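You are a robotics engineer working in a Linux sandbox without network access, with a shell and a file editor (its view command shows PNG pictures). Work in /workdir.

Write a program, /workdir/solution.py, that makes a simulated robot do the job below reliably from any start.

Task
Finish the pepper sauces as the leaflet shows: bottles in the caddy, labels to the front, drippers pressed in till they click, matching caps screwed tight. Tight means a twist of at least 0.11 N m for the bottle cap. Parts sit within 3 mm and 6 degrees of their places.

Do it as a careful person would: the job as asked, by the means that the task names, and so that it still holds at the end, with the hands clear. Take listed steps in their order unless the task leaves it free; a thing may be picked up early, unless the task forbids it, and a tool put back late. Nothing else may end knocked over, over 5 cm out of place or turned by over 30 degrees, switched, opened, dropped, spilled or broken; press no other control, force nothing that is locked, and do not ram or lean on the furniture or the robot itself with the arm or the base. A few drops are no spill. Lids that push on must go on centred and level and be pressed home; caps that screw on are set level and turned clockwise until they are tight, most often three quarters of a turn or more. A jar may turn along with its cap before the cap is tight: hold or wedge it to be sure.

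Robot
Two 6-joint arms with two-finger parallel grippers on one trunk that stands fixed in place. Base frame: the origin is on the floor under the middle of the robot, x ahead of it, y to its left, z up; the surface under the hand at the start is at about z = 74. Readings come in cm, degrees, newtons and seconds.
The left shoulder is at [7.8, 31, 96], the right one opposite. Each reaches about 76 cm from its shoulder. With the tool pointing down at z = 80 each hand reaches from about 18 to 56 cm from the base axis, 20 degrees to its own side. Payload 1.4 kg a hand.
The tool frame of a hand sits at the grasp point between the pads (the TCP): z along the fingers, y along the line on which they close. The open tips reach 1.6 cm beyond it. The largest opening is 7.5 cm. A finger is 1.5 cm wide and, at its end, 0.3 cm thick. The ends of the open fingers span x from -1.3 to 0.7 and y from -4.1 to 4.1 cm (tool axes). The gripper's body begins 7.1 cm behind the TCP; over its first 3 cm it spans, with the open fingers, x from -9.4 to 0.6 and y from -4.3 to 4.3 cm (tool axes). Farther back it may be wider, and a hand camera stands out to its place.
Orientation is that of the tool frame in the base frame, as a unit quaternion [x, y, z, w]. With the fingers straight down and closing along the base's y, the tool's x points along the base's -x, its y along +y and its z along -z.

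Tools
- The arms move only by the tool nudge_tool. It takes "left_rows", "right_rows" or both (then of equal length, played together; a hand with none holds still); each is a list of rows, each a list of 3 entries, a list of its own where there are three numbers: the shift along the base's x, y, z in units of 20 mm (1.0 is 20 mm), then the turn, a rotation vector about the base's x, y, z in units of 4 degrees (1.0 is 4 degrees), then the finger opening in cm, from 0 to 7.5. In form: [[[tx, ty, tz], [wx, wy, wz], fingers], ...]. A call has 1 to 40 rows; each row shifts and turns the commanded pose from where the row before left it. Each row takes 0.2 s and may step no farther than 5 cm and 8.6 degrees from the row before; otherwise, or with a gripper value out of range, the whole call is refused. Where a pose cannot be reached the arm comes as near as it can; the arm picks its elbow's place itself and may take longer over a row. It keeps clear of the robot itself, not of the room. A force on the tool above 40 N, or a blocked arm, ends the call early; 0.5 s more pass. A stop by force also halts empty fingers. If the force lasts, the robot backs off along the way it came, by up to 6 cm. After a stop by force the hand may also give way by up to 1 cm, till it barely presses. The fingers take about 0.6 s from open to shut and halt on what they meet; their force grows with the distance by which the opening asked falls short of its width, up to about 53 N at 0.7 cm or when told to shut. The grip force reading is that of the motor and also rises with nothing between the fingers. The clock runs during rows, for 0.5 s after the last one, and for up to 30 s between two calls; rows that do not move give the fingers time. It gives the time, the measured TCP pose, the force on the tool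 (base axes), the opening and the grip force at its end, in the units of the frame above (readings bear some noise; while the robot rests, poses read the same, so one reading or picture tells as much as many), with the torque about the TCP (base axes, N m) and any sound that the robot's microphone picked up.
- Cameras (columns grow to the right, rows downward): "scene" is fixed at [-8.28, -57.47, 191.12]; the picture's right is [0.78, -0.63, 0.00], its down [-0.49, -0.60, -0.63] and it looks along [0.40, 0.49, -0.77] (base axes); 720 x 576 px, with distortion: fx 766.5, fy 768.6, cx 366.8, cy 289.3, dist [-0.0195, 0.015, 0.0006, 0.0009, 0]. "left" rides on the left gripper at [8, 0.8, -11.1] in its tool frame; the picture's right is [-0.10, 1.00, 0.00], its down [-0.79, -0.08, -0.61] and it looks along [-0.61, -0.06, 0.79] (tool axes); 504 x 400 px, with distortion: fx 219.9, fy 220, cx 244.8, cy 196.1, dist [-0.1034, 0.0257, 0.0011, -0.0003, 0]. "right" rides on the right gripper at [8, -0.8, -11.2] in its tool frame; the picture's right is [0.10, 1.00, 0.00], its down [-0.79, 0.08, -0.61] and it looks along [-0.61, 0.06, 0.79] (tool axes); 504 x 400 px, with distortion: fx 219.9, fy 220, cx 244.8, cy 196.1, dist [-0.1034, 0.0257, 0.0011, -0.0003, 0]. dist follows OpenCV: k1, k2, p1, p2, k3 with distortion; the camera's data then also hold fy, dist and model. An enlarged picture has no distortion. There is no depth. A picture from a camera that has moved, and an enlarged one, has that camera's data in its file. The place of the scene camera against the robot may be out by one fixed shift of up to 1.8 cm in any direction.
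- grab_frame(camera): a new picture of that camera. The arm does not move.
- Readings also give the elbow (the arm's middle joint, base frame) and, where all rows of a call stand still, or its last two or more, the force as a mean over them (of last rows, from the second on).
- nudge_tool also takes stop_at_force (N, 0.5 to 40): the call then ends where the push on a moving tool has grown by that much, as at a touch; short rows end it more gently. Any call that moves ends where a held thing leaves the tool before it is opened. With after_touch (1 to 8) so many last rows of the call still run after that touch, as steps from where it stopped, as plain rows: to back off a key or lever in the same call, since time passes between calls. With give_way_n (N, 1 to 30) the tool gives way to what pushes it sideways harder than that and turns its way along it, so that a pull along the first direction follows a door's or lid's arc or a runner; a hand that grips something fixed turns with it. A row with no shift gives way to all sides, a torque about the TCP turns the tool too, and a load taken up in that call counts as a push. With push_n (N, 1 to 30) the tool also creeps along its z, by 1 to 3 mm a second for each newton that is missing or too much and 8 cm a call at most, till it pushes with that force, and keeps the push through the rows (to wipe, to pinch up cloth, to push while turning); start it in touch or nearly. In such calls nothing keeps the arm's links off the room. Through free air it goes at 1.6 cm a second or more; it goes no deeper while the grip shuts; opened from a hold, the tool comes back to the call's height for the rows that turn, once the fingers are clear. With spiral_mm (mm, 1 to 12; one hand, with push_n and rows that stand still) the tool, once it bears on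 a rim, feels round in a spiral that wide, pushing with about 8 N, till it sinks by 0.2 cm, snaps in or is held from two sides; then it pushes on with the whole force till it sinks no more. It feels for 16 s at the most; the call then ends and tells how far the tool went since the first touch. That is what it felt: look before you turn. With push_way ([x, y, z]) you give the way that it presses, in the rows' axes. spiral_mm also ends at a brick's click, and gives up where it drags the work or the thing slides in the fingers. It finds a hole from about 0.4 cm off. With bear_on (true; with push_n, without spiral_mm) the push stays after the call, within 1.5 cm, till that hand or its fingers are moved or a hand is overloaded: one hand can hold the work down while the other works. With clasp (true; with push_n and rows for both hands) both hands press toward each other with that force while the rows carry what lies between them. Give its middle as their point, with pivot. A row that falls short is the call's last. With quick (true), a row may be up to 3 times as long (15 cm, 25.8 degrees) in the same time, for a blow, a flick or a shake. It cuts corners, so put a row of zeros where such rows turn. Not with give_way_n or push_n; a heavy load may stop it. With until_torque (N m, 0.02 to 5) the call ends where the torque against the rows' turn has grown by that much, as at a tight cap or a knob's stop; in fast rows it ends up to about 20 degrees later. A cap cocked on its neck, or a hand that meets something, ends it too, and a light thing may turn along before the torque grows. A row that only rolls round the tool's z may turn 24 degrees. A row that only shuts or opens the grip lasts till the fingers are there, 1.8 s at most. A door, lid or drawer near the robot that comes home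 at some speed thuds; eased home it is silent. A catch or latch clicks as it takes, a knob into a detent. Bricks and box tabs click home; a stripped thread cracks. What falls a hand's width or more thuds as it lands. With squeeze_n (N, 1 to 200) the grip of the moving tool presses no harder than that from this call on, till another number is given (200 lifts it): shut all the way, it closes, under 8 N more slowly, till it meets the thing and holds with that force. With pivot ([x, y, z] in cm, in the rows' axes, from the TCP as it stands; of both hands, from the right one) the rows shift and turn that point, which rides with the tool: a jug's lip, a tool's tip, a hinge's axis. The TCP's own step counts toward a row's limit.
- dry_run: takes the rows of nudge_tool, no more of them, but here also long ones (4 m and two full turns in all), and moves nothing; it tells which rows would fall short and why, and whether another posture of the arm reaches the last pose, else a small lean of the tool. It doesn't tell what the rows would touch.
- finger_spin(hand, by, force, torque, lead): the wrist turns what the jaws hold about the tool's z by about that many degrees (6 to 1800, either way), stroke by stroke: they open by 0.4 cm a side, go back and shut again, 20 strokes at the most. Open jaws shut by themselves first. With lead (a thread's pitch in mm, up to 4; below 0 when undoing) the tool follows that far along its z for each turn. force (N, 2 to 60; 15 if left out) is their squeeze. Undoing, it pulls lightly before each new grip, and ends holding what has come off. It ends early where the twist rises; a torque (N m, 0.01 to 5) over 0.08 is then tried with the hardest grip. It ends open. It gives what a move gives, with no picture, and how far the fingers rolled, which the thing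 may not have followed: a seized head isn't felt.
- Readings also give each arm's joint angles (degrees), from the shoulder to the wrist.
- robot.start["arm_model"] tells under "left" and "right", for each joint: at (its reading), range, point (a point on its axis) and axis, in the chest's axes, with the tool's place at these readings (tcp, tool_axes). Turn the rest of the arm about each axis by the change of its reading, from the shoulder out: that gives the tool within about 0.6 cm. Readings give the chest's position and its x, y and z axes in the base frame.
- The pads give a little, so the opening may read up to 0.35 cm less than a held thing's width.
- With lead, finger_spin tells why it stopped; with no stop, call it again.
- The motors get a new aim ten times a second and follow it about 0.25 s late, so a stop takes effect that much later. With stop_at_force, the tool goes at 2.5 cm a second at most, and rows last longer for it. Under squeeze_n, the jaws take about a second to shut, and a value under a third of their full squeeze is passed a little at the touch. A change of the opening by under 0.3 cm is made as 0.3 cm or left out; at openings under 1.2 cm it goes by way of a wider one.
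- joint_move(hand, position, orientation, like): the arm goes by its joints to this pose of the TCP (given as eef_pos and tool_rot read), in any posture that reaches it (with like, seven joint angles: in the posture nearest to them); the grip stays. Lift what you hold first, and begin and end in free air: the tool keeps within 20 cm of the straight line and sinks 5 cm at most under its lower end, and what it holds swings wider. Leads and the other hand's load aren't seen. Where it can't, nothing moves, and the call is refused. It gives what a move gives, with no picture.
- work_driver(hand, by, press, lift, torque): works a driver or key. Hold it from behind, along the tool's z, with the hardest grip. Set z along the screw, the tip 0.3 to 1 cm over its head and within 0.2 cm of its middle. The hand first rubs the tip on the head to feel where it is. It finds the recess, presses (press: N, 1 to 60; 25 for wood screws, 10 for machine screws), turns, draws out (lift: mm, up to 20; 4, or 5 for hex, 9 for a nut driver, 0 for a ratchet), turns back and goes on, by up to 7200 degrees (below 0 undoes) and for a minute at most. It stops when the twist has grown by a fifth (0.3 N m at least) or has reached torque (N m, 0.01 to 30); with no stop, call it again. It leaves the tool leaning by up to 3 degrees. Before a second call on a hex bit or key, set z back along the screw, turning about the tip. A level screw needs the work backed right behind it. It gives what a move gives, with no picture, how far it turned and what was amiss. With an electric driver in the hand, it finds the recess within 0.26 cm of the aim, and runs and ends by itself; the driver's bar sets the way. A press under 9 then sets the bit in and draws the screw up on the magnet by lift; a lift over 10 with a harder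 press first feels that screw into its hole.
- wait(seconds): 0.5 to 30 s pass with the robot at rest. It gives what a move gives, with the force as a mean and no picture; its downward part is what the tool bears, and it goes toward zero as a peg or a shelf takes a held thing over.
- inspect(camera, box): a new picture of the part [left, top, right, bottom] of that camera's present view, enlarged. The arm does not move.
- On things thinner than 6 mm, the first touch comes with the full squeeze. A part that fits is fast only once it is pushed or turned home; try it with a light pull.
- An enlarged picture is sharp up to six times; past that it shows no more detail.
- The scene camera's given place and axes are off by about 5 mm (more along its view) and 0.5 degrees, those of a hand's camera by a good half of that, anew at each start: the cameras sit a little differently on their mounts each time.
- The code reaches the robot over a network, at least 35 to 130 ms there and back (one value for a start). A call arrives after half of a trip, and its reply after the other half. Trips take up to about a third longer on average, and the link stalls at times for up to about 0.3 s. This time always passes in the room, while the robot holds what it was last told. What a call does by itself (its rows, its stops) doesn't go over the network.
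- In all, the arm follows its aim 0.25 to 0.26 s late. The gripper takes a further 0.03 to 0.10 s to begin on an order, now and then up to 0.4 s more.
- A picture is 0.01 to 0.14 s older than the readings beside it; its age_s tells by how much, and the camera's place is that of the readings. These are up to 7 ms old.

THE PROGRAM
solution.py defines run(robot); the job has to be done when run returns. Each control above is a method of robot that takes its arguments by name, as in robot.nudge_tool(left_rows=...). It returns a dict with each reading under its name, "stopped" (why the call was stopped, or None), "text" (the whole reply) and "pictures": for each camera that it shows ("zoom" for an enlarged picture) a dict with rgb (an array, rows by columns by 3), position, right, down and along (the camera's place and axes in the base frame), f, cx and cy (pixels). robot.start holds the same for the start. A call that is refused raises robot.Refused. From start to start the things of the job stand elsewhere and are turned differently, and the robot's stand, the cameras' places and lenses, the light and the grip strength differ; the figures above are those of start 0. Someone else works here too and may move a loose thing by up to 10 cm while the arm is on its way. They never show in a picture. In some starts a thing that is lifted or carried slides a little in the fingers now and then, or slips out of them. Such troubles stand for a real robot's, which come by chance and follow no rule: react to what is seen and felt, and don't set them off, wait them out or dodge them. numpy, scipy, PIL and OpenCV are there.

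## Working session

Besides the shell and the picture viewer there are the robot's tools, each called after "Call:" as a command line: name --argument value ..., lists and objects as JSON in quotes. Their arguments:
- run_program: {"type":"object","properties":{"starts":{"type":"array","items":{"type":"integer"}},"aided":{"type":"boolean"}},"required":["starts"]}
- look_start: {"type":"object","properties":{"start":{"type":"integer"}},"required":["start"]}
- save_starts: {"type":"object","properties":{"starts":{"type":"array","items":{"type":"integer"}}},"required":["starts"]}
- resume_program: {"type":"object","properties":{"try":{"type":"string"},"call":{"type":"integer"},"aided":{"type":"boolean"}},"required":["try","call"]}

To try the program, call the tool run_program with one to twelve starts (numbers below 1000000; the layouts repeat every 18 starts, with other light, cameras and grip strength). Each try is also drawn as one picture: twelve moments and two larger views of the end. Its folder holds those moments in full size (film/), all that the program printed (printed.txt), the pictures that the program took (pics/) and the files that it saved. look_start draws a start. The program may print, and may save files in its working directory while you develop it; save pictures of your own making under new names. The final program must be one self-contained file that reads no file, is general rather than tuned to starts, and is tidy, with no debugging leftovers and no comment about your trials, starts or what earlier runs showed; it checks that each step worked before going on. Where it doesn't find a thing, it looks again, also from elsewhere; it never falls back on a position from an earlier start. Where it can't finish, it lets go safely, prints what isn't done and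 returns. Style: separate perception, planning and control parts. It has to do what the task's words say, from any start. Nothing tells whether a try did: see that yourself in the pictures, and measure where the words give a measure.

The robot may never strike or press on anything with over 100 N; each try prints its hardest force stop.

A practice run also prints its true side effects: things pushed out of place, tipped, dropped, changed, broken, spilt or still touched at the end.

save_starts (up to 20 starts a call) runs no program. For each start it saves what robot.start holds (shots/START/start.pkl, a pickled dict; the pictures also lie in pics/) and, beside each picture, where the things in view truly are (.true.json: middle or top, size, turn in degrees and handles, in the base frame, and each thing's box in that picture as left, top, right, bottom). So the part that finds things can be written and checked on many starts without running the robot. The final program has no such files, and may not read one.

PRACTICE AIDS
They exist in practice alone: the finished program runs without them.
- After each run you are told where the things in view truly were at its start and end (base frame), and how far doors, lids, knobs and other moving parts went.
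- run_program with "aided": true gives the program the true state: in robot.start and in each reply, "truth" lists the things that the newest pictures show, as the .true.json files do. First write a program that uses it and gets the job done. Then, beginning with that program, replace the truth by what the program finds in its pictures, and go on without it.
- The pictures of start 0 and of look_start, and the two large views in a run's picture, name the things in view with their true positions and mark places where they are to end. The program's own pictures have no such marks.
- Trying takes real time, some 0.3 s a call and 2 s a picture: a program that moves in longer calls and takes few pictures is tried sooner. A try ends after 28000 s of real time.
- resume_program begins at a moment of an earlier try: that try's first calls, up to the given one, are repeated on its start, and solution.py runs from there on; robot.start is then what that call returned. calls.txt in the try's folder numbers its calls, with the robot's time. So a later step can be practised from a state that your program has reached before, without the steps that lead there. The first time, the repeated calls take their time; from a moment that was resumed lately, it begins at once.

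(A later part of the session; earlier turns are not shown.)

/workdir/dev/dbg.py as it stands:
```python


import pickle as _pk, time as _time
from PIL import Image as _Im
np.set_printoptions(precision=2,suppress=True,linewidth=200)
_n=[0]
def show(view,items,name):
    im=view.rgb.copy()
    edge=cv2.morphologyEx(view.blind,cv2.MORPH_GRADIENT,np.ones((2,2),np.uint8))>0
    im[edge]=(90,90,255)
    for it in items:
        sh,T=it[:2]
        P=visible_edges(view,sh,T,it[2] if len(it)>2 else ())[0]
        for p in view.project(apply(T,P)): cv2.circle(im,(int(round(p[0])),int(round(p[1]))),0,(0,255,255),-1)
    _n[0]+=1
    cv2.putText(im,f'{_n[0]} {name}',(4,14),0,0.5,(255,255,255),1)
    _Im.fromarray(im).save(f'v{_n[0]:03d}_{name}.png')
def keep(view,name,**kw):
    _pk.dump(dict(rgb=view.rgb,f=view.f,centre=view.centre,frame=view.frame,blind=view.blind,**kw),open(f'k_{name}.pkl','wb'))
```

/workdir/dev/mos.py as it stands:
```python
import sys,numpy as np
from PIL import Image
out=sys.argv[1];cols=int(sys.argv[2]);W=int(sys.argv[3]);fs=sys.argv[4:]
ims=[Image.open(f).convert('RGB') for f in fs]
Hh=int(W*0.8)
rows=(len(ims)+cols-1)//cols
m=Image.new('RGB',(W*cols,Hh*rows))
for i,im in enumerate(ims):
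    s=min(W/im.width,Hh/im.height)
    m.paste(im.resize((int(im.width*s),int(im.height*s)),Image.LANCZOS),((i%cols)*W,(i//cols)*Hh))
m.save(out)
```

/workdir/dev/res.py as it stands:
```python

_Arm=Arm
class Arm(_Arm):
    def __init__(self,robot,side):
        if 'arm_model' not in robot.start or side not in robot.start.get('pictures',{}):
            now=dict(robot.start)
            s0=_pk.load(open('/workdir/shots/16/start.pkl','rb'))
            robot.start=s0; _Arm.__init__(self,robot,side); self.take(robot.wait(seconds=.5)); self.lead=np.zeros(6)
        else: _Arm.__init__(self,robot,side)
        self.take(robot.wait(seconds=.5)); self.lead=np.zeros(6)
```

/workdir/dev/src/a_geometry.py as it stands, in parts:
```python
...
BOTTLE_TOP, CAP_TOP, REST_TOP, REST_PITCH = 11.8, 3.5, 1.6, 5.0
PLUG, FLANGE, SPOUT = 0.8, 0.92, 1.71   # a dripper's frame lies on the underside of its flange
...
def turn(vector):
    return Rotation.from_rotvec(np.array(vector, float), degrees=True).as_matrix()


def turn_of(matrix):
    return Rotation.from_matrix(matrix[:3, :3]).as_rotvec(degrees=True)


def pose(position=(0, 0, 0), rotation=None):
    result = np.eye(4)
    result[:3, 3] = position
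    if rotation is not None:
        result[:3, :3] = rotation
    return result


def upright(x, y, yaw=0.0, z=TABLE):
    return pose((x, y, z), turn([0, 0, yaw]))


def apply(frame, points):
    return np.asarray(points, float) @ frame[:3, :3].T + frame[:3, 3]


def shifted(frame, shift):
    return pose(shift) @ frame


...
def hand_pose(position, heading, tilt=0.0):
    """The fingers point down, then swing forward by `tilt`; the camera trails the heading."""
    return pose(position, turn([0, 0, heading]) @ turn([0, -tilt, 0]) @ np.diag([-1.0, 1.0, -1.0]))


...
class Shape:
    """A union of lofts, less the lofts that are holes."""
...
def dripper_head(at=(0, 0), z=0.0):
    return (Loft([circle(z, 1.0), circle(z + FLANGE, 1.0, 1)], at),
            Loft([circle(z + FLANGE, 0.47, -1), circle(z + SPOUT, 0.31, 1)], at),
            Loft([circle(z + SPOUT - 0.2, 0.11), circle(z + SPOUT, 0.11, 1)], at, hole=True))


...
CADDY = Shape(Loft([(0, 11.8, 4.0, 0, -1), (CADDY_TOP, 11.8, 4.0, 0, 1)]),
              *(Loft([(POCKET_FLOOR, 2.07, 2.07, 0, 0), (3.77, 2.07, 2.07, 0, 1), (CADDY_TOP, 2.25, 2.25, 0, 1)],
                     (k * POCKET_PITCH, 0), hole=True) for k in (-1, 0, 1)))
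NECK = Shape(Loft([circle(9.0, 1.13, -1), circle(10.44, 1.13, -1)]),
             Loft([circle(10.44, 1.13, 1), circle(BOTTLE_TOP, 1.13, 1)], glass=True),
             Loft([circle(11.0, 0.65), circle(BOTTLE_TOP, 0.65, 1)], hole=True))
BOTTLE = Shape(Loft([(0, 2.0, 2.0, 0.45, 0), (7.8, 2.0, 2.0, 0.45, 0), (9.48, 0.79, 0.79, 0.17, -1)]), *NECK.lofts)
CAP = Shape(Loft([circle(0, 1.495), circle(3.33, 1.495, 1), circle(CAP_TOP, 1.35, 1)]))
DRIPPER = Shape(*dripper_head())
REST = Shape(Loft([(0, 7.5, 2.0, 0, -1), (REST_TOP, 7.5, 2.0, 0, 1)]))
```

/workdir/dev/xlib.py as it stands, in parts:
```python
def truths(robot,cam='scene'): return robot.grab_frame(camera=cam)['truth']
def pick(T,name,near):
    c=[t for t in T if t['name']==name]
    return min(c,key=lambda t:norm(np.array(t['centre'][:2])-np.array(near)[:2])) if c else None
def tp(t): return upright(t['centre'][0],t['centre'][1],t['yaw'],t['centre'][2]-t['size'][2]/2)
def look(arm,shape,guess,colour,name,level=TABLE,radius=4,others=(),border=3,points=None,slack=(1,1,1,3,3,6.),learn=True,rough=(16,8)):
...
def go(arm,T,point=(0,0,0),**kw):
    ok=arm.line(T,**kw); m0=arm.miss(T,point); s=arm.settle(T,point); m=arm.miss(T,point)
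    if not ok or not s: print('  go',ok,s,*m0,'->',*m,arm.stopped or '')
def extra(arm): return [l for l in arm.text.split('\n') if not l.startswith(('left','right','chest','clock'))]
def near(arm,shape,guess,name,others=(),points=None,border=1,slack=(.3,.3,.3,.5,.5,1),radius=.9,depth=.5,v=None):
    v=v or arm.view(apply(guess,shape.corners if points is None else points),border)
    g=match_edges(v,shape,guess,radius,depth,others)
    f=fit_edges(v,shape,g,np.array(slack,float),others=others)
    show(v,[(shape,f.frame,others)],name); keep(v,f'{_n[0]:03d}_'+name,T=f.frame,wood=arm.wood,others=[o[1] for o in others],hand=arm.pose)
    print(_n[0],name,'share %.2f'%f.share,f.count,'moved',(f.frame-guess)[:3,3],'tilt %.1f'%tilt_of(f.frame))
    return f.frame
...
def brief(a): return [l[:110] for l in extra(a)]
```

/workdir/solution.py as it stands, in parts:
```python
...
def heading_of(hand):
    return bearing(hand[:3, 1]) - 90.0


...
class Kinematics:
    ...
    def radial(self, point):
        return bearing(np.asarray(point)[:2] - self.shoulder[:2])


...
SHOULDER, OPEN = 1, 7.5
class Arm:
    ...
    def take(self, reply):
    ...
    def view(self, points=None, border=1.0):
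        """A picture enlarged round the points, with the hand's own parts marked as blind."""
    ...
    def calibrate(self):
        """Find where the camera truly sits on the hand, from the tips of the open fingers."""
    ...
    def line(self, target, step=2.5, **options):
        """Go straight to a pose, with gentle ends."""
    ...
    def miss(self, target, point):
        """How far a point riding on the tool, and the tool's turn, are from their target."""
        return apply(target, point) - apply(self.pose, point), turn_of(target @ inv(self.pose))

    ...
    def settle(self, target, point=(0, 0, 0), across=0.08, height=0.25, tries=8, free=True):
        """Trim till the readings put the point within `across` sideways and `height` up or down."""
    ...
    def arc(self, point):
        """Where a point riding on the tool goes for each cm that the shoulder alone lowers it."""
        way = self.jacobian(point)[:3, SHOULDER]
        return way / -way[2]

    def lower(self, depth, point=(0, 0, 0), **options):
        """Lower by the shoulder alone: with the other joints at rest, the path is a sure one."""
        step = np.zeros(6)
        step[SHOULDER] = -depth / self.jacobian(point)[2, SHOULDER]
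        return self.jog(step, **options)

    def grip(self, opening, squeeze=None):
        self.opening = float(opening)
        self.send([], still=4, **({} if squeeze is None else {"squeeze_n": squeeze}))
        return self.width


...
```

```bash
cd /workdir/dev; python3 - <<'E'
p='src/a_geometry.py'; s=open(p).read()
s=s.replace("1.13","1.105").replace("0.65","0.635").replace("(0, 2.0, 2.0, 0.45, 0), (7.8, 2.0, 2.0, 0.45, 0)","(0, 1.96, 1.96, 0.5, 0), (7.8, 1.96, 1.96, 0.5, 0)")
open(p,'w').write(s)
E
cat > e9.py <<'E'
def hover(R,T,P,gap,**kw):
    H=shifted(T,-R.arc(P)*gap)
    if norm(R.miss(H,P)[0])>.6: R.line(H,step=1)
    ok=R.settle(H,P,**kw)
    if not ok: print('   hover',R.miss(H,P))
def dripper(robot,R,cad,k=0,off=(0,0)):
    rest=upright(28.2,-25,-75)
    ds=lambda:[(DRIPPER,rest@pose([k*5,0,REST_TOP])) for k in (-1,0,1)]
    go(R,hand_pose([29,-25,88],15,0))
    rest=look(R,REST,rest,'brown','rest',others=ds())
    d=ds()[1][1]
    g=hand_pose([0,0,1.75],90,0); Z=np.array([0,0,1.6])
    R.opening=3.6
    go(R,shifted(d@g,[0,0,2.5]))
    rest=look(R,REST,rest,'brown','rest',others=ds(),radius=0,border=1); d=ds()[1][1]
    hover(R,d@g,Z,.5)
    d=near(R,DRIPPER,d,'d')
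    hover(R,d@g,Z,.5,across=.12)
    R.lower(-R.miss(d@g,Z)[0][2],Z,free=False); print(R.miss(d@g,Z))
    d=near(R,DRIPPER,d,'d')
    print(R.settle(d@g,Z,across=.12,height=.18,free=False,tries=4),R.miss(d@g,Z))
    print('grip',R.grip(0,30),brief(R))
    def inhand(held,v=None):
        h=inv(R.pose)@near(R,DRIPPER,R.pose@held,'held',slack=(.3,.15,.3,1,3,1),v=v)
        print('   held',(g@h)[:3,3],turn_of(g@h)); return h
    held=inhand(inv(R.pose)@d)
    p=R.pose; R.line(shifted(R.pose,[0,0,3]),step=.5); print('lift',(R.pose-p)[:3,3],R.force,R.width,brief(R))
    held=inhand(held)
    go(R,shifted(R.pose,[0,0,14]))
    b=cad@pose([0,0,1],turn([0,0,-90]))
    seat=lambda up: pose(apply(b,[0,0,BOTTLE_TOP+up])+[*off,0],turn([0,0,40-90]))@inv(held)
    go(R,seat(6))
    oth=lambda:[(DRIPPER,R.pose@held),(CADDY,cad)]
    cad=look(R,CADDY,cad,'brown','cad',others=[(BOTTLE,b)],border=1); b=cad@pose([0,0,1],turn([0,0,-90]))
    def rep():
        T=truths(robot,'right'); tb=pick(T,'pepper sauce bottle',b[:3,3]); td=pick(T,'dripper',b[:3,3])
        print('   truth',np.array(td['centre'])-tb['centre']-[0,0,5.9+.45],td['tilt'],tb['centre'],'vision',(R.pose@held)[:3,3]-apply(b,[0,0,BOTTLE_TOP]),R.force,brief(R))
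    P=apply(held,[0,0,-PLUG])
    def both():
        nonlocal held,b
        v=R.view(np.vstack([apply(b,NECK.corners),apply(R.pose@held,DRIPPER.corners)]),.5)
        held=inhand(held,v)
        b=near(R,BOTTLE,b,'neck',others=oth(),v=v); rep()
    for up in (2,.7,.35):
        hover(R,seat(PLUG),P,up,across=.07,tries=12); both()
    hover(R,seat(PLUG),P,.35,across=.07,tries=12); rep()
    R.lower(.7,P,free=False); rep()
    R.lower(.7,P,free=False); both()
    pic=lambda:show(R.view(apply(b,NECK.corners+[0,0,1])),[],'in')
    for n in (8,14,20,26,32):
        R.line(shifted(R.pose,[0,0,-5]),step=.4,stop_at_force=n,free=False); rep()
        if 'click' in R.text: break
    both()
    R.grip(3.6); rep()
    go(R,shifted(R.pose,[0,0,2])); rep()
    pic()
    go(R,shifted(R.pose,[0,0,5])); pic()
def run(robot):
    L=Arm(robot,'left');R=Arm(robot,'right')
    R.calibrate()
    T=truths(robot); cad=tp(pick(T,'sauce caddy',(0,0)))
    dripper(robot,R,cad)
    robot.wait(seconds=1); print('MARK')
E
cat src/[a-d]_*.py dbg.py xlib.py res.py e9.py > ../solution.py
```

```text
(no output)
```

Call:
resume_program --try "008_start16" --call 51 --aided true

```text
start 16: the program ran to its end; ended at 163 s after 73 calls; force stops 1, the hardest at 101 N; side effects: none; picture: runs/014_start16/film.png
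truly, at the start (base frame, cm): sauce caddy middle [32.9, -1.3, 76.0], turned -83.0 degrees; pepper sauce bottle middle [44.8, 16.2, 79.9], turned 134.0 degrees; pepper sauce bottle middle [43.4, 32.8, 79.9], turned -161.0 degrees; pepper sauce bottle middle [23.2, 14.4, 79.9], turned -98.0 degrees; dripper middle [26.9, -20.2, 76.0], turned -75.0 degrees; bottle cap middle [50.7, -29.3, 75.7], turned -90.0 degrees; dripper middle [28.2, -25.0, 76.0], turned -75.0 degrees; bottle cap middle [50.1, -16.6, 75.7], turned -84.0 degrees; dripper middle [29.5, -29.8, 76.0], turned -75.0 degrees; bottle cap middle [38.0, -32.9, 75.7], turned -113.0 degrees; dripper rest middle [28.2, -25.0, 74.8], turned -75.0 degrees; measuring cup middle [25.0, -61.0, 93.6], turned -90.0 degrees; leaflet middle [66.6, -22.0, 87.3], turned 90.0 degrees; rice jar middle [36.5, -63.0, 99.2], turned -80.0 degrees
truly, at the end (base frame, cm): sauce caddy middle [32.9, -1.3, 76.0], turned -83.0 degrees; pepper sauce bottle middle [44.8, 16.2, 79.9], turned 134.0 degrees; pepper sauce bottle middle [32.8, -1.3, 80.9], turned -172.0 degrees; pepper sauce bottle middle [23.2, 14.4, 79.9], turned -98.0 degrees; dripper middle [26.7, -20.2, 76.0], turned -75.0 degrees; bottle cap middle [50.7, -29.3, 75.7], turned -90.0 degrees; dripper middle [32.8, -1.3, 87.3], turned -46.0 degrees; bottle cap middle [50.1, -16.6, 75.7], turned -84.0 degrees; dripper rest middle [28.0, -25.0, 74.8], turned -74.0 degrees; leaflet middle [65.6, 26.9, 87.3], turned -90.0 degrees; leaflet middle [66.6, -22.0, 87.3], turned 90.0 degrees
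truly, parts that move: rice cooker heat dial turns from 210 (shut) to 0 (open) degrees: 210 at the start, 210 to 210 on the way, 210 at the end
.02  0.03] tilt 0.3
   held [-0.05 -0.02 -0.29] [1.13 0.05 0.61]
11 neck share 0.86 255 moved [ 0.03 -0.01  0.03] tilt 0.9
   truth [0.   0.   1.65] 0 [32.9, -1.2, 80.9] vision [0.09 0.03 1.52] [0.27 0.24 0.67] []
12 held share 0.88 176 moved [-0.   -0.01  0.02] tilt 0.9
   held [-0.04 -0.03 -0.26] [1.07 0.07 0.67]
13 neck share 0.83 250 moved [ 0.02 -0.03 -0.02] tilt 0.9
   truth [0.   0.   1.35] 0 [32.9, -1.2, 80.9] vision [0.04 0.06 1.25] [-1.56 -1.34 -0.16] []
   truth [0.   0.   1.35] 0 [32.9, -1.2, 80.9] vision [0.04 0.06 1.25] [-1.56 -1.34 -0.16] []
   truth [-0.1  -0.1   0.75] 1 [32.9, -1.2, 80.9] vision [-0.04 -0.03  0.63] [-0.33 -0.23  0.46] []
14 held share 0.88 201 moved [ 0.03  0.03 -0.06] tilt 2.0
   held [-0.04  0.02 -0.32] [1.52 0.01 0.69]
15 neck share 0.83 226 moved [-0.07 -0.12 -0.08] tilt 1.1
   truth [0.   0.   0.15] 2 [32.8, -1.3, 80.9] vision [0.05 0.06 0.05] [-2.15 -1.93  0.99] []
   truth [-0.1   0.    0.15] 1 [32.9, -1.2, 80.9] vision [0.15 0.07 0.1 ] [-1.6 -1.7  0.8] ['stopped in row 4 (right hand): the force on the tool changed by as much as was asked; the commanded pose now l']
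   truth [0.   0.   0.05] 1 [32.9, -1.2, 80.9] vision [ 0.19  0.14 -0.05] [-0.7 -1.8  0.9] ['heard: snap', 'stopped in row 10 (right hand): the force on the tool changed by as much as was asked; the commanded pose now ']
   truth [ 0.   -0.1   0.05] 0 [32.8, -1.2, 80.9] vision [ 0.18  0.19 -0.03] [-0.6 -0.2  0.9] ['stopped in row 15 (right hand): the force on the tool changed by as much as was asked; the commanded pose now ']
   truth [0.   0.   0.05] 1 [32.8, -1.3, 80.9] vision [ 0.2   0.23 -0.41] [ 1.56  1.05 24.87] []
   truth [0.   0.   0.05] 1 [32.8, -1.3, 80.9] vision [ 0.16  0.27 -0.44] [ 0.61  0.68 26.03] []
16 held share 0.87 181 moved [-0.01 -0.01  0.02] tilt 1.2
   held [-0.05 -0.   -0.3 ] [-0.96  0.04  0.73]
17 neck share 0.86 225 moved [-0.03  0.21 -0.35] tilt 1.1
   truth [0.   0.   0.05] 1 [32.8, -1.3, 80.9] vision [ 0.08  0.08 -0.08] [ 0.61  0.68 26.03] []
   truth [0.   0.   0.05] 0 [32.8, -1.3, 80.9] vision [ 0.09  0.09 -3.06] [ 0.59  0.65 21.29] ['stops so far: 1, the hardest at 101 N', 'stopped in row 1 (right hand): the force on the tool passed its limit at 101 N (the readings are from after th']
  go False True [-0.02  0.08  0.43] [ 0.19 -0.18  0.15] -> [-0.02 -0.01  0.2 ] [-0.11 -0.03  1.09] 
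   truth [0.   0.   0.05] 0 [32.8, -1.3, 80.9] vision [ 0.11  0.1  -1.26] [ 1.6   1.61 -0.7 ] ['stops so far: 1, the hardest at 101 N']
MARK
```

```bash
cd /workdir; head -22 runs/014_start16/printed.txt | cut -c1-200; tail -1 runs/014_start16/calls.txt; python3 dev/mos.py /tmp/m.png 4 400 $(ls runs/014_start16/v0*.png | sed -n '4,5p;13,20p')
```

```text
1 rest score 0.60 share 1.00 204 at [ 28.31 -24.37  73.98] yaw -78.4 tilt 1.0 err [-1.43  0.61 -0.02  0.3 ]
2 rest score 0.00 share 1.00 244 at [ 28.27 -24.56  73.98] yaw -78.6 tilt 0.4 err [-2.04  0.89 -0.03  0.34]
3 d share 0.91 277 moved [-0.01  0.02 -0.06] tilt 0.3
(array([-0.01,  0.06, -0.18]), array([ 0.49, -0.95,  0.37]))
4 d share 0.93 285 moved [-0.07 -0.04 -0.06] tilt 0.2
False (array([-0.06,  0.05, -0.22]), array([ 0.4 , -1.72,  0.61]))
grip 1.84 []
5 held share 0.91 200 moved [ 0.01  0.01 -0.03] tilt 0.1
   held [-0.03 -0.01 -0.28] [ 1.82 -0.08  0.58]
lift [0.01 0.02 3.07] [-0.07  0.12 -1.43] 1.86 []
6 held share 0.90 202 moved [ 0.01  0.05 -0.02] tilt 0.9
   held [-0.07  0.02 -0.3 ] [ 1.1  -0.27  0.59]
7 cad score 0.63 share 0.87 493 at [32.43 -0.31 74.14] yaw -86.7 tilt 0.4 err [-2.45  1.24  0.12  0.22]
8 held share 0.88 153 moved [ 0.01 -0.02 -0.01] tilt 0.5
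   held [-0.05  0.01 -0.32] [1.3  0.07 0.58]
9 neck share 0.85 260 moved [-0.11  0.09 -0.04] tilt 0.7
   truth [0.2  0.   3.05] 1 [32.9, -1.2, 80.9] vision [0.3  0.11 2.9 ] [ 0.03 -0.13  0.33] []
10 held share 0.88 170 moved [-0.02 -0.02  0.03] tilt 0.3
   held [-0.05 -0.02 -0.29] [1.13 0.05 0.61]
11 neck share 0.86 255 moved [ 0.03 -0.01  0.03] tilt 0.9
   truth [0.   0.   1.65] 0 [32.9, -1.2, 80.9] vision [0.09 0.03 1.52] [0.27 0.24 0.67] []
12 held share 0.88 176 moved [-0.   -0.01  0.02] tilt 0.9
124 162.7 s wait
```

View /tmp/m.png

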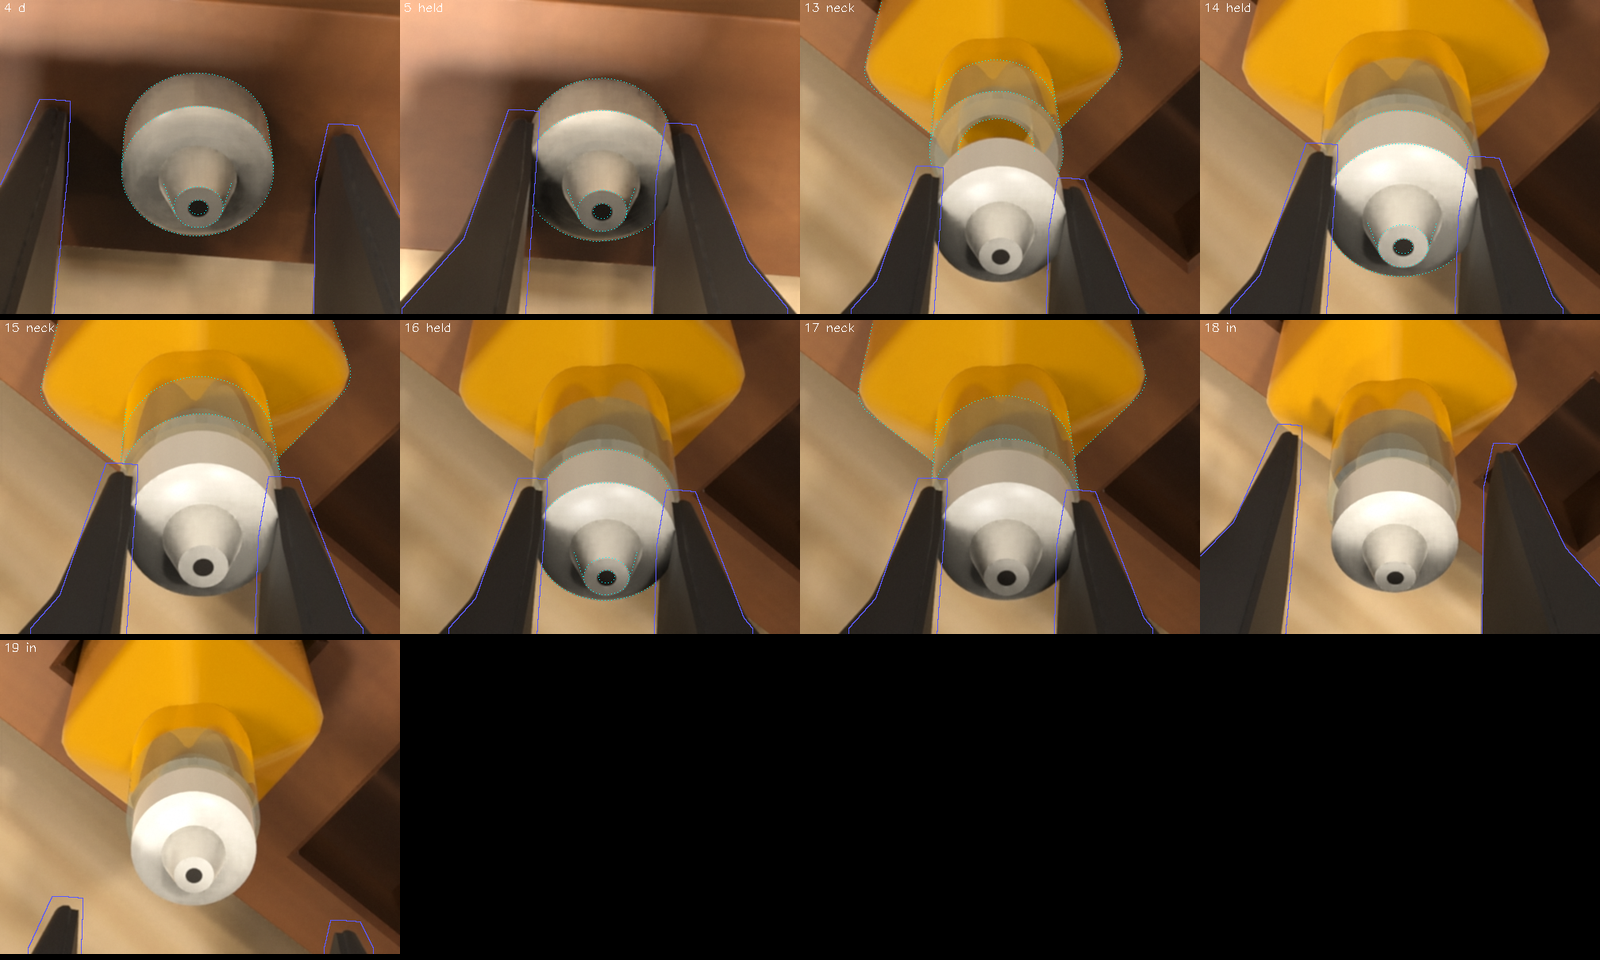

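```bash
cd /workdir/dev; python3 - <<'E'
p='src/a_geometry.py'; s=open(p).read()
s=s.replace("1.105","1.113").replace("1.96, 1.96","1.97, 1.97")
s=s.replace('''DRIPPER = Shape(*dripper_head())
''','''DRIPPER = Shape(*dripper_head())
PLUGGED = Shape(*BOTTLE.solids, *dripper_head(z=BOTTLE_TOP))
''')
open(p,'w').write(s)
E
sed -n '1,5p' e9.py >> xlib.py
cat > e12.py <<'E'
def capon(robot,R,cad,c,col,head=40,tilt=0):
    R.opening=OPEN
    go(R,shifted(R.pose,[0,0,2]))
    h=R.kinematics.radial(c[:3,3])
    go(R,hand_pose(c[:3,3]+[0,0,18],h,10))
    R.calibrate()
    go(R,hand_pose(c[:3,3]+[0,0,9],h,5))
    c=look(R,CAP,c,col,'cap',slack=(1,1,1,3,3,1)); c=upright(*c[:2,3],h,c[2,3])
    g=hand_pose([0,0,2.3],0,tilt); Z=np.zeros(3)
    R.opening=5
    go(R,shifted(c@g,[0,0,3])); c=near(R,CAP,c,'cap'); c=upright(*c[:2,3],h,c[2,3])
    go(R,c@g); c=near(R,CAP,c,'cap'); c=upright(*c[:2,3],h,c[2,3])
    print(R.settle(c@g),'grip',R.grip(0,25),brief(R))
    def inhand(held,v=None):
        h=inv(R.pose)@near(R,CAP,R.pose@held,'held',slack=(.3,.15,.3,1,3,1),v=v)
        print('   held',(g@h)[:3,3],turn_of(g@h)); return h
    held=inhand(inv(R.pose)@c)
    go(R,shifted(R.pose,[0,0,18])); held=inhand(held)
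    b=cad@pose([0,0,1],turn([0,0,-90]))
    seat=lambda up: pose(apply(b,[0,0,BOTTLE_TOP+up]),turn([0,0,head]))@inv(held)
    go(R,seat(6))
    oth=lambda:[(CAP,R.pose@held),(CADDY,cad)]
    cad=look(R,CADDY,cad,'brown','cad',others=[(BOTTLE,b),oth()[0]],border=1); b=cad@pose([0,0,1],turn([0,0,-90]))
    def rep():
        T=truths(robot,'right'); tb=pick(T,'pepper sauce bottle',b[:3,3]); td=pick(T,'bottle cap',b[:3,3]); tc=pick(T,'sauce caddy',b[:3,3])
        print('   truth',np.array(td['centre'])-tb['centre']-[0,0,5.9+1.75],td['tilt'],td['yaw'],'b',tb['centre'],tb['yaw'],tc['yaw'],'vision',(R.pose@held)[:3,3]-apply(b,[0,0,BOTTLE_TOP]),R.force,R.torque,brief(R))
    P=held[:3,3]
    def both():
        nonlocal held,b
        v=R.view(np.vstack([apply(b,NECK.corners),apply(R.pose@held,CAP.corners)]),.5)
        held=inhand(held,v)
        b=near(R,PLUGGED,b,'neck',others=oth(),v=v); rep()
    for up in (2.5,1.3,.4):
        hover(R,seat(.6),P,up,across=.07,tries=12); both()
    hover(R,seat(.6),P,.4,across=.07,tries=12); rep()
    for i in range(4): R.lower(.6,P,free=False); rep()
    both()
    return rep,b
def run(robot):
    L=Arm(robot,'left');R=Arm(robot,'right')
    T=truths(robot); cad=tp(pick(T,'sauce caddy',(0,0)))
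    rep,b=capon(robot,R,cad,upright(38,-32.9),'red')
    robot.wait(seconds=.5); print('MARK')
    for i in range(6):
        R.take(robot.finger_spin(hand='right',by=90,force=25,torque=.15,lead=3)); rep(); print(extra(R))
        show(R.view(apply(b,NECK.corners+[0,0,1]),2),[],'in')
E
cat src/[a-d]_*.py dbg.py xlib.py res.py e12.py > ../solution.py
```

```text
(no output)
```

Call:
resume_program --try "014_start16" --call 124 --aided true

```text
start 16: the program ran to its end; ended at 420 s after 91 calls; force stops 1, the hardest at 101 N; side effects: ps red cap is still touched; picture: runs/015_start16/film.png
truly, at the start (base frame, cm): sauce caddy middle [32.9, -1.3, 76.0], turned -83.0 degrees; pepper sauce bottle middle [44.8, 16.2, 79.9], turned 134.0 degrees; pepper sauce bottle middle [43.4, 32.8, 79.9], turned -161.0 degrees; pepper sauce bottle middle [23.2, 14.4, 79.9], turned -98.0 degrees; dripper middle [26.9, -20.2, 76.0], turned -75.0 degrees; bottle cap middle [50.7, -29.3, 75.7], turned -90.0 degrees; dripper middle [28.2, -25.0, 76.0], turned -75.0 degrees; bottle cap middle [50.1, -16.6, 75.7], turned -84.0 degrees; dripper middle [29.5, -29.8, 76.0], turned -75.0 degrees; bottle cap middle [38.0, -32.9, 75.7], turned -113.0 degrees; dripper rest middle [28.2, -25.0, 74.8], turned -75.0 degrees; measuring cup middle [25.0, -61.0, 93.6], turned -90.0 degrees; leaflet middle [66.6, -22.0, 87.3], turned 90.0 degrees; rice jar middle [36.5, -63.0, 99.2], turned -80.0 degrees
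truly, at the end (base frame, cm): sauce caddy middle [32.9, -1.3, 76.0], turned -83.0 degrees; pepper sauce bottle middle [44.8, 16.2, 79.9], turned 134.0 degrees; pepper sauce bottle middle [32.9, -1.3, 80.9], turned -173.0 degrees; pepper sauce bottle middle [23.2, 14.4, 79.9], turned -98.0 degrees; dripper middle [26.7, -20.2, 76.0], turned -75.0 degrees; bottle cap middle [50.7, -29.3, 75.7], turned -90.0 degrees; bottle cap middle [50.1, -16.6, 75.7], turned -84.0 degrees; dripper middle [29.4, -29.9, 76.0], turned -74.0 degrees; bottle cap middle [33.0, -1.3, 87.2], turned -89.0 degrees; dripper rest middle [28.0, -25.0, 74.8], turned -74.0 degrees; leaflet middle [65.6, 26.9, 87.3], turned -90.0 degrees; leaflet middle [66.6, -22.0, 87.3], turned 90.0 degrees
truly, parts that move: rice cooker heat dial turns from 210 (shut) to 0 (open) degrees: 210 at the start, 210 to 210 on the way, 210 at the end
 N']
   truth [ 0.    0.   -1.25] 4 -66.0 b [32.8, -1.3, 80.9] -173.0 -83.0 vision [-0.06 -0.08 -1.31] [-0.7  -0.62  0.89] [ 0.    0.01 -0.03] ['stops so far: 1, the hardest at 101 N']
13 held share 0.92 230 moved [-0.01 -0.01  0.02] tilt 3.9
   held [0.1  0.04 0.06] [ 0.56  0.45 -0.96]
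14 neck share 0.72 41 moved [ 0.01  0.05 -0.32] tilt 0.3
   truth [ 0.    0.   -1.25] 4 -66.0 b [32.8, -1.3, 80.9] -172.0 -83.0 vision [-0.09 -0.16 -0.94] [-0.7  -0.62  0.89] [ 0.    0.01 -0.03] ['stops so far: 1, the hardest at 101 N']
MARK
   truth [ 0.    0.1  -1.35] 5 -155.0 b [32.8, -1.3, 80.9] -173.0 -83.0 vision [ 0.26 -0.47 -0.92] [1.58 1.13 0.81] [-0.05 -0.01  0.04] ['stops so far: 1, the hardest at 101 N', 'fingers rolled: 90.0', 'strokes: 2']
['stops so far: 1, the hardest at 101 N', 'fingers rolled: 90.0', 'strokes: 2']
   truth [ 0.    0.   -1.35] 0 132.0 b [32.9, -1.3, 80.9] -173.0 -83.0 vision [-0.38 -0.15  0.04] [1.76 1.21 0.94] [0.   0.02 0.02] ['stops so far: 1, the hardest at 101 N', 'fingers rolled: 90.0', 'strokes: 3']
['stops so far: 1, the hardest at 101 N', 'fingers rolled: 90.0', 'strokes: 3']
   truth [ 0.    0.1  -1.35] 5 38.0 b [32.9, -1.3, 80.9] -173.0 -83.0 vision [-0.92 -0.11 -0.19] [1.62 1.93 0.66] [-0.01 -0.03  0.01] ['stops so far: 1, the hardest at 101 N', 'fingers rolled: 90.0', 'strokes: 2']
['stops so far: 1, the hardest at 101 N', 'fingers rolled: 90.0', 'strokes: 2']
   truth [ 0.1   0.   -1.35] 4 -55.0 b [32.9, -1.3, 80.9] -173.0 -83.0 vision [-1.28  0.93  0.44] [1.54 1.58 0.97] [-0.03  0.    0.04] ['stops so far: 1, the hardest at 101 N', 'fingers rolled: 90.0', 'strokes: 2']
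['stops so far: 1, the hardest at 101 N', 'fingers rolled: 90.0', 'strokes: 2']
   truth [ 0.    0.2  -1.35] 5 -89.0 b [32.9, -1.4, 80.9] -173.0 -83.0 vision [-0.83  0.95  1.26] [-0.55 -0.51 -0.32] [-0.03  0.04 -0.05] ['stops so far: 1, the hardest at 101 N', 'fingers rolled: 55.0', 'strokes: 3', 'stopped: the twist at the wrist rose to the torque asked for']
['stops so far: 1, the hardest at 101 N', 'fingers rolled: 55.0', 'strokes: 3', 'stopped: the twist at the wrist rose to the torque asked for']
   truth [ 0.1   0.   -1.35] 6 -89.0 b [32.9, -1.3, 80.9] -173.0 -83.0 vision [-1.43  0.74  1.89] [0.3  0.87 1.61] [-0.03  0.   -0.02] ['stops so far: 1, the hardest at 101 N', 'fingers rolled: 4.0', 'strokes: 1', 'stopped: the grip shut on nothing']
['stops so far: 1, the hardest at 101 N', 'fingers rolled: 4.0', 'strokes: 1', 'stopped: the grip shut on nothing']
```

```bash
cd /workdir; head -32 runs/015_start16/printed.txt | cut -c1-200; grep wait runs/015_start16/calls.txt; python3 dev/mos.py /tmp/m.png 4 400 $(ls runs/015_start16/v0*.png | sed -n '1p;3,4p;8p;12,16p;18,20p')
```

```text
1 cap score 0.88 share 0.91 203 at [ 38.3  -32.81  73.99] yaw 0.4 tilt 0.3 err [-2.05  1.8  -0.31  0.24]
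2 cap share 0.91 356 moved [-0.12 -0.07 -0.06] tilt 0.6
3 cap share 0.93 337 moved [ 0.1   0.   -0.02] tilt 0.5
True grip 2.89 ['stops so far: 1, the hardest at 101 N']
4 held share 0.95 203 moved [-0.02  0.07 -0.02] tilt 0.6
   held [0.09 0.06 0.03] [ 0.48  0.56 -0.75]
5 held share 0.94 202 moved [-0.01 -0.03  0.  ] tilt 1.3
   held [0.09 0.03 0.04] [ 0.46  0.64 -0.89]
6 cad score 0.63 share 0.87 467 at [32.2  -0.46 74.07] yaw -86.4 tilt 0.2 err [-2.18  1.81 -0.22  0.14]
7 held share 0.93 176 moved [ 0.01  0.03 -0.01] tilt 0.1
   held [0.12 0.05 0.03] [ 0.56  0.47 -0.93]
8 neck share 0.76 177 moved [-0.23  0.09  0.03] tilt 0.7
   truth [0.2  0.2  3.25] 1 -67.0 b [32.8, -1.3, 80.9] -172.0 -83.0 vision [0.28 0.12 3.16] [ 0.21 -0.63  1.06] [-0.04  0.    0.03] ['stops so far: 1, the hardest at 101 N']
9 held share 0.95 192 moved [-0. -0. -0.] tilt 0.7
   held [0.12 0.05 0.03] [ 0.59  0.55 -0.88]
10 neck share 0.63 146 moved [ 0.05 -0.14  0.15] tilt 0.5
   truth [0.1  0.3  1.55] 1 -66.0 b [32.8, -1.3, 80.9] -172.0 -83.0 vision [0.14 0.29 1.5 ] [ 1.8   1.63 -0.1 ] [ 0.01 -0.04  0.02] ['stops so far: 1, the hardest at 101 N']
11 held share 0.93 198 moved [-0.   -0.    0.01] tilt 1.3
   held [0.11 0.05 0.03] [ 0.56  0.57 -0.93]
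12 neck share 0.65 126 moved [ 0.1  -0.03 -0.19] tilt 0.3
   truth [0.   0.2  1.25] 1 -66.0 b [32.8, -1.3, 80.9] -172.0 -83.0 vision [0.01 0.15 1.28] [-0.52 -0.96  0.41] [0.02 0.02 0.01] ['stops so far: 1, the hardest at 101 N']
   truth [0.   0.   0.75] 2 -67.0 b [32.8, -1.3, 80.9] -172.0 -83.0 vision [0.01 0.02 0.86] [ 1.26  0.75 -0.58] [0.01 0.02 0.02] ['stops so far: 1, the hardest at 101 N']
   truth [0.   0.   0.35] 3 -66.0 b [32.8, -1.3, 80.9] -172.0 -83.0 vision [-0.09 -0.1   0.27] [-1.73 -1.82 -0.21] [-0.01 -0.03 -0.01] ['stops so far: 1, the hardest at 101 N']
   truth [ 0.    0.   -0.05] 3 -66.0 b [32.8, -1.3, 80.9] -172.0 -83.0 vision [-0.08 -0.14 -0.11] [-1.75 -1.65  0.62] [ 0.   -0.02  0.  ] ['stops so far: 1, the hardest at 101 N']
   truth [ 0.    0.   -0.75] 3 -66.0 b [32.8, -1.3, 80.9] -172.0 -83.0 vision [-0.08 -0.11 -0.81] [-1.04 -1.12  0.55] [ 0.05 -0.03 -0.01] ['stops so far: 1, the hardest at 101 N']
   truth [ 0.    0.   -1.25] 4 -66.0 b [32.8, -1.3, 80.9] -173.0 -83.0 vision [-0.06 -0.08 -1.31] [-0.7  -0.62  0.89] [ 0.    0.01 -0.03] ['stops so far: 1, the hardest at 101 N']
13 held share 0.92 230 moved [-0.01 -0.01  0.02] tilt 3.9
   held [0.1  0.04 0.06] [ 0.56  0.45 -0.96]
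14 neck share 0.72 41 moved [ 0.01  0.05 -0.32] tilt 0.3
   truth [ 0.    0.   -1.25] 4 -66.0 b [32.8, -1.3, 80.9] -172.0 -83.0 vision [-0.09 -0.16 -0.94] [-0.7  -0.62  0.89] [ 0.    0.01 -0.03] ['stops so far: 1, the hardest at 101 N']
MARK
   truth [ 0.    0.1  -1.35] 5 -155.0 b [32.8, -1.3, 80.9] -173.0 -83.0 vision [ 0.26 -0.47 -0.92] [1.58 1.13 0.81] [-0.05 -0.01  0.04] ['stops so far: 1, the hardest at 101 N', 'fingers rolled: 90.0'
51 72.0 s wait
52 73.1 s wait
53 74.2 s wait
54 75.3 s wait
124 162.7 s wait
125 163.8 s wait
126 164.8 s wait
127 165.9 s wait
197 253.8 s wait
```

View /tmp/m.png

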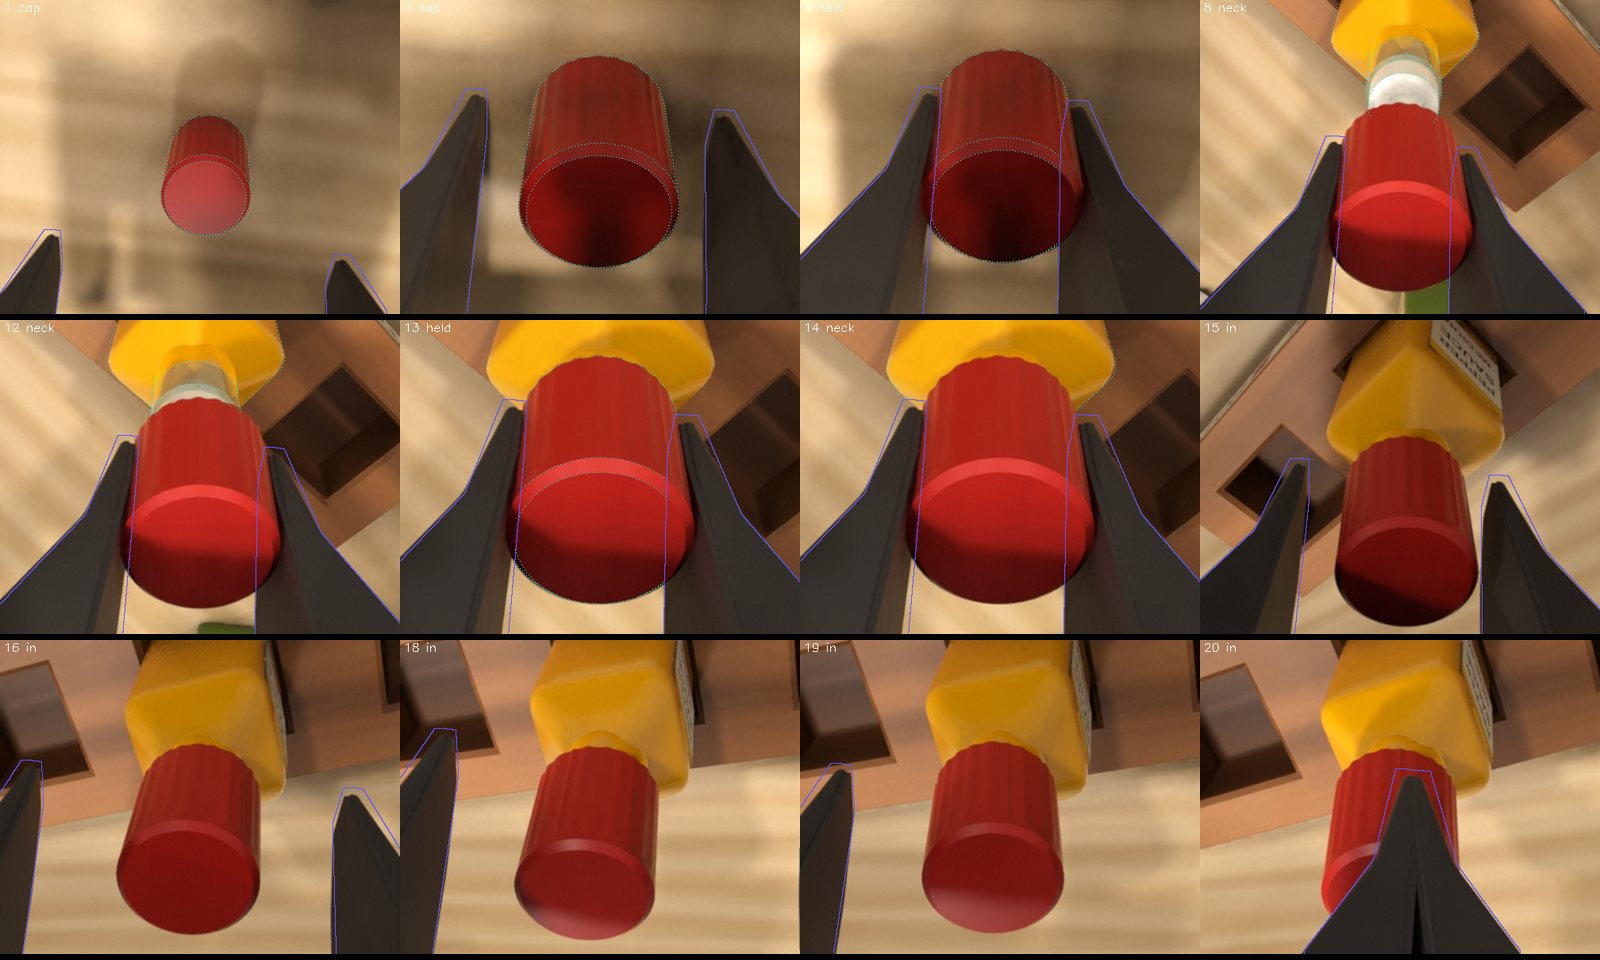

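```bash
cd /workdir/dev; cat > e13.py <<'E'
def run(robot):
    L=Arm(robot,'left');R=Arm(robot,'right')
    R.error=np.array([-2.18,1.81,-.22,.14]); R.opening=0; R.mount=pose(R.mount[:3,3]+[-.23,-.2,.33],R.mount[:3,:3]); R.calibrated=True
    R.lead=np.array([0,1,0,0,0,0.])
    at=np.array([32.8,-1.3])
    def rep(tag=''):
        T=truths(robot,'right'); tb=pick(T,'pepper sauce bottle',at); td=pick(T,'bottle cap',at); tc=pick(T,'sauce caddy',at)
        print(tag,'cap',np.array(td['centre'])-tb['centre']-[0,0,5.9+1.75],td['tilt'],td['yaw'],'b',tb['yaw'],tc['centre'][:2],tc['yaw'],'h %.0f'%heading_of(R.pose),R.pose[:3,3],R.force,R.torque,brief(R)[1:])
    c=apply(R.pose,[0,0,1.5])+[0,0,1.5]
    rep()
    h=40
    R.line(hand_pose(c,h,0),free=False); rep('level')
    for stroke in range(3):
        R.line(hand_pose(c-[0,0,1],h,0),free=False); rep('press')
        while h>-40:
            h-=20
            ok=R.line(hand_pose(c-[0,0,1],h,0),free=False,until_torque=.15); rep()
            if R.stopped: break
        if R.stopped: break
        R.line(hand_pose(c,h,0),free=False)
        R.grip(5); rep('open')
        h=130
        go(R,hand_pose(c,h,0))
        cp=near(R,CAP,upright(*c[:2],0,c[2]-2.3),'cap'); print(cp[:3,3]-c); c=cp[:3,3]+[0,0,2.3]
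        go(R,hand_pose(c,h,0))
        R.grip(0,25); rep('shut')
    show(R.view(apply(upright(*c[:2],0,c[2]-2.3),CAP.corners),2),[],'in')
    robot.wait(seconds=.5)
E
cat src/[a-d]_*.py dbg.py xlib.py res.py e13.py > ../solution.py
```

```text
(no output)
```

Call:
resume_program --try "015_start16" --call 197 --aided true

```text
start 16: the program ran to its end; ended at 2912 s after 398 calls; force stops 0; side effects: none; picture: runs/016_start16/film.png
truly, at the start (base frame, cm): sauce caddy middle [32.9, -1.3, 76.0], turned -83.0 degrees; pepper sauce bottle middle [44.8, 16.2, 79.9], turned 134.0 degrees; pepper sauce bottle middle [43.4, 32.8, 79.9], turned -161.0 degrees; pepper sauce bottle middle [23.2, 14.4, 79.9], turned -98.0 degrees; dripper middle [26.9, -20.2, 76.0], turned -75.0 degrees; bottle cap middle [50.7, -29.3, 75.7], turned -90.0 degrees; dripper middle [28.2, -25.0, 76.0], turned -75.0 degrees; bottle cap middle [50.1, -16.6, 75.7], turned -84.0 degrees; dripper middle [29.5, -29.8, 76.0], turned -75.0 degrees; bottle cap middle [38.0, -32.9, 75.7], turned -113.0 degrees; dripper rest middle [28.2, -25.0, 74.8], turned -75.0 degrees; measuring cup middle [25.0, -61.0, 93.6], turned -90.0 degrees; leaflet middle [66.6, -22.0, 87.3], turned 90.0 degrees; rice jar middle [36.5, -63.0, 99.2], turned -80.0 degrees
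truly, at the end (base frame, cm): sauce caddy middle [32.9, -1.3, 76.0], turned -83.0 degrees; pepper sauce bottle middle [44.8, 16.2, 79.9], turned 134.0 degrees; pepper sauce bottle middle [32.8, -1.4, 80.9], turned -173.0 degrees; pepper sauce bottle middle [23.2, 14.4, 79.9], turned -98.0 degrees; dripper middle [26.7, -20.2, 76.0], turned -75.0 degrees; bottle cap middle [50.7, -29.3, 75.7], turned -90.0 degrees; dripper middle [32.8, -1.4, 87.3], turned -46.0 degrees; bottle cap middle [50.1, -16.6, 75.7], turned -84.0 degrees; dripper middle [29.4, -29.9, 76.0], turned -74.0 degrees; bottle cap middle [32.8, -1.3, 87.2], turned 71.0 degrees; dripper rest middle [28.0, -25.0, 74.8], turned -74.0 degrees; measuring cup middle [25.0, -61.0, 93.6], turned -90.0 degrees; rice jar middle [36.5, -63.0, 99.2], turned -80.0 degrees; leaflet middle [65.6, 26.9, 87.3], turned -90.0 degrees; leaflet middle [66.6, -22.0, 87.3], turned 90.0 degrees
] -83.0 h -50 [32.38 -0.39 88.12] [ 2.72 -0.05  6.61] [-0.03  0.04  0.08] []
open cap [-0.1   0.   -1.35] 1 37.0 b -173.0 [32.9, -1.3] -83.0 h -50 [31.52 -0.77 87.6 ] [-0.71 -1.77  0.76] [-0.01 -0.03  0.  ] []
  go False False [0.23 0.1  0.1 ] [  -0.93   -0.77 -179.99] -> [ 7.57 23.05  0.48] [-43.81  29.72 -65.6 ] 
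2 cap share 0.00 0 moved [0. 0. 0.] tilt 0.0
[ 0.   0.  -2.3]
  go False False [ 7.59 22.99  0.4 ] [-43.83  29.72 -65.54] -> [11.6  19.98 -1.47] [-56.37  24.64 -63.49] 
shut cap [ 17.2  -15.3  -12.85] 0 -84.0 b -173.0 [32.9, -1.3] -83.0 h -153 [ 20.14 -20.72  89.13] [-0.03  1.2  -0.02] [0.01 0.   0.01] []
press cap [ 17.2  -15.3  -12.85] 0 -84.0 b -173.0 [32.9, -1.3] -83.0 h -153 [ 20.14 -20.72  89.13] [-0.03  1.2  -0.02] [0.01 0.   0.01] []
 cap [ 17.2  -15.3  -12.85] 0 -84.0 b -173.0 [32.9, -1.3] -83.0 h -153 [ 20.14 -20.72  89.13] [-0.03  1.2  -0.02] [0.01 0.   0.01] []
 cap [ 17.2  -15.3  -12.85] 0 -84.0 b -173.0 [32.9, -1.3] -83.0 h -153 [ 20.14 -20.72  89.13] [-0.03  1.2  -0.02] [0.01 0.   0.01] []
 cap [ 17.2  -15.3  -12.85] 0 -84.0 b -173.0 [32.9, -1.3] -83.0 h -153 [ 20.14 -20.72  89.13] [-0.03  1.2  -0.02] [0.01 0.   0.01] []
 cap [ 17.2  -15.3  -12.85] 0 -84.0 b -173.0 [32.9, -1.3] -83.0 h -153 [ 20.14 -20.72  89.13] [-0.03  1.2  -0.02] [0.01 0.   0.01] []
 cap [ 17.2  -15.3  -12.85] 0 -84.0 b -173.0 [32.9, -1.3] -83.0 h -153 [ 20.14 -20.72  89.13] [-0.03  1.2  -0.02] [0.01 0.   0.01] []
 cap [-0.1   0.5  -1.35] 11 43.0 b -173.0 [32.9, -1.3] -83.0 h 10 [31.92 -2.26 86.93] [-2.11 -4.21  2.07] [ 0.07  0.04 -0.06] []
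 cap [ 0.    0.6  -1.35] 11 37.0 b -173.0 [32.9, -1.3] -83.0 h -10 [31.66 -2.46 86.28] [ 1.41 -0.3   1.24] [ 0.11 -0.05  0.02] []
 cap [ 0.    0.6  -1.35] 11 31.0 b -173.0 [32.9, -1.3] -83.0 h -29 [30.98 -2.19 86.18] [ 1.62 -0.29  0.88] [0.08 0.   0.01] []
 cap [ 0.5   0.6  -1.45] 12 28.0 b -173.0 [32.9, -1.3] -83.0 h -50 [31.31 -1.77 86.27] [1.67 0.95 0.43] [ 0.03 -0.09  0.04] []
open cap [ 0.8   0.7  -1.45] 15 31.0 b -173.0 [33.0, -1.3] -83.0 h -50 [30.62 -2.8  87.89] [-1.37 -4.3   0.88] [ 0.16 -0.04 -0.07] []
  go False False [ 1.13  2.13 -0.19] [  -3.97   -6.72 -179.68] -> [ 7.22 27.32  2.12] [-30.88  25.38 -66.81] 
3 cap share 0.00 0 moved [0. 0. 0.] tilt 0.0
[ 0.   0.  -2.3]
  go False False [ 7.25 27.23  2.08] [-31.03  25.4  -66.9 ] -> [ 7.33 27.3   2.13] [-31.26  25.15 -66.78] 
shut cap [ 17.3  -15.2  -12.85] 0 -84.0 b -173.0 [32.9, -1.3] -83.0 h -155 [ 24.42 -27.96  85.57] [-0.02  0.07 -0.03] [-0.03 -0.03  0.  ] []
```

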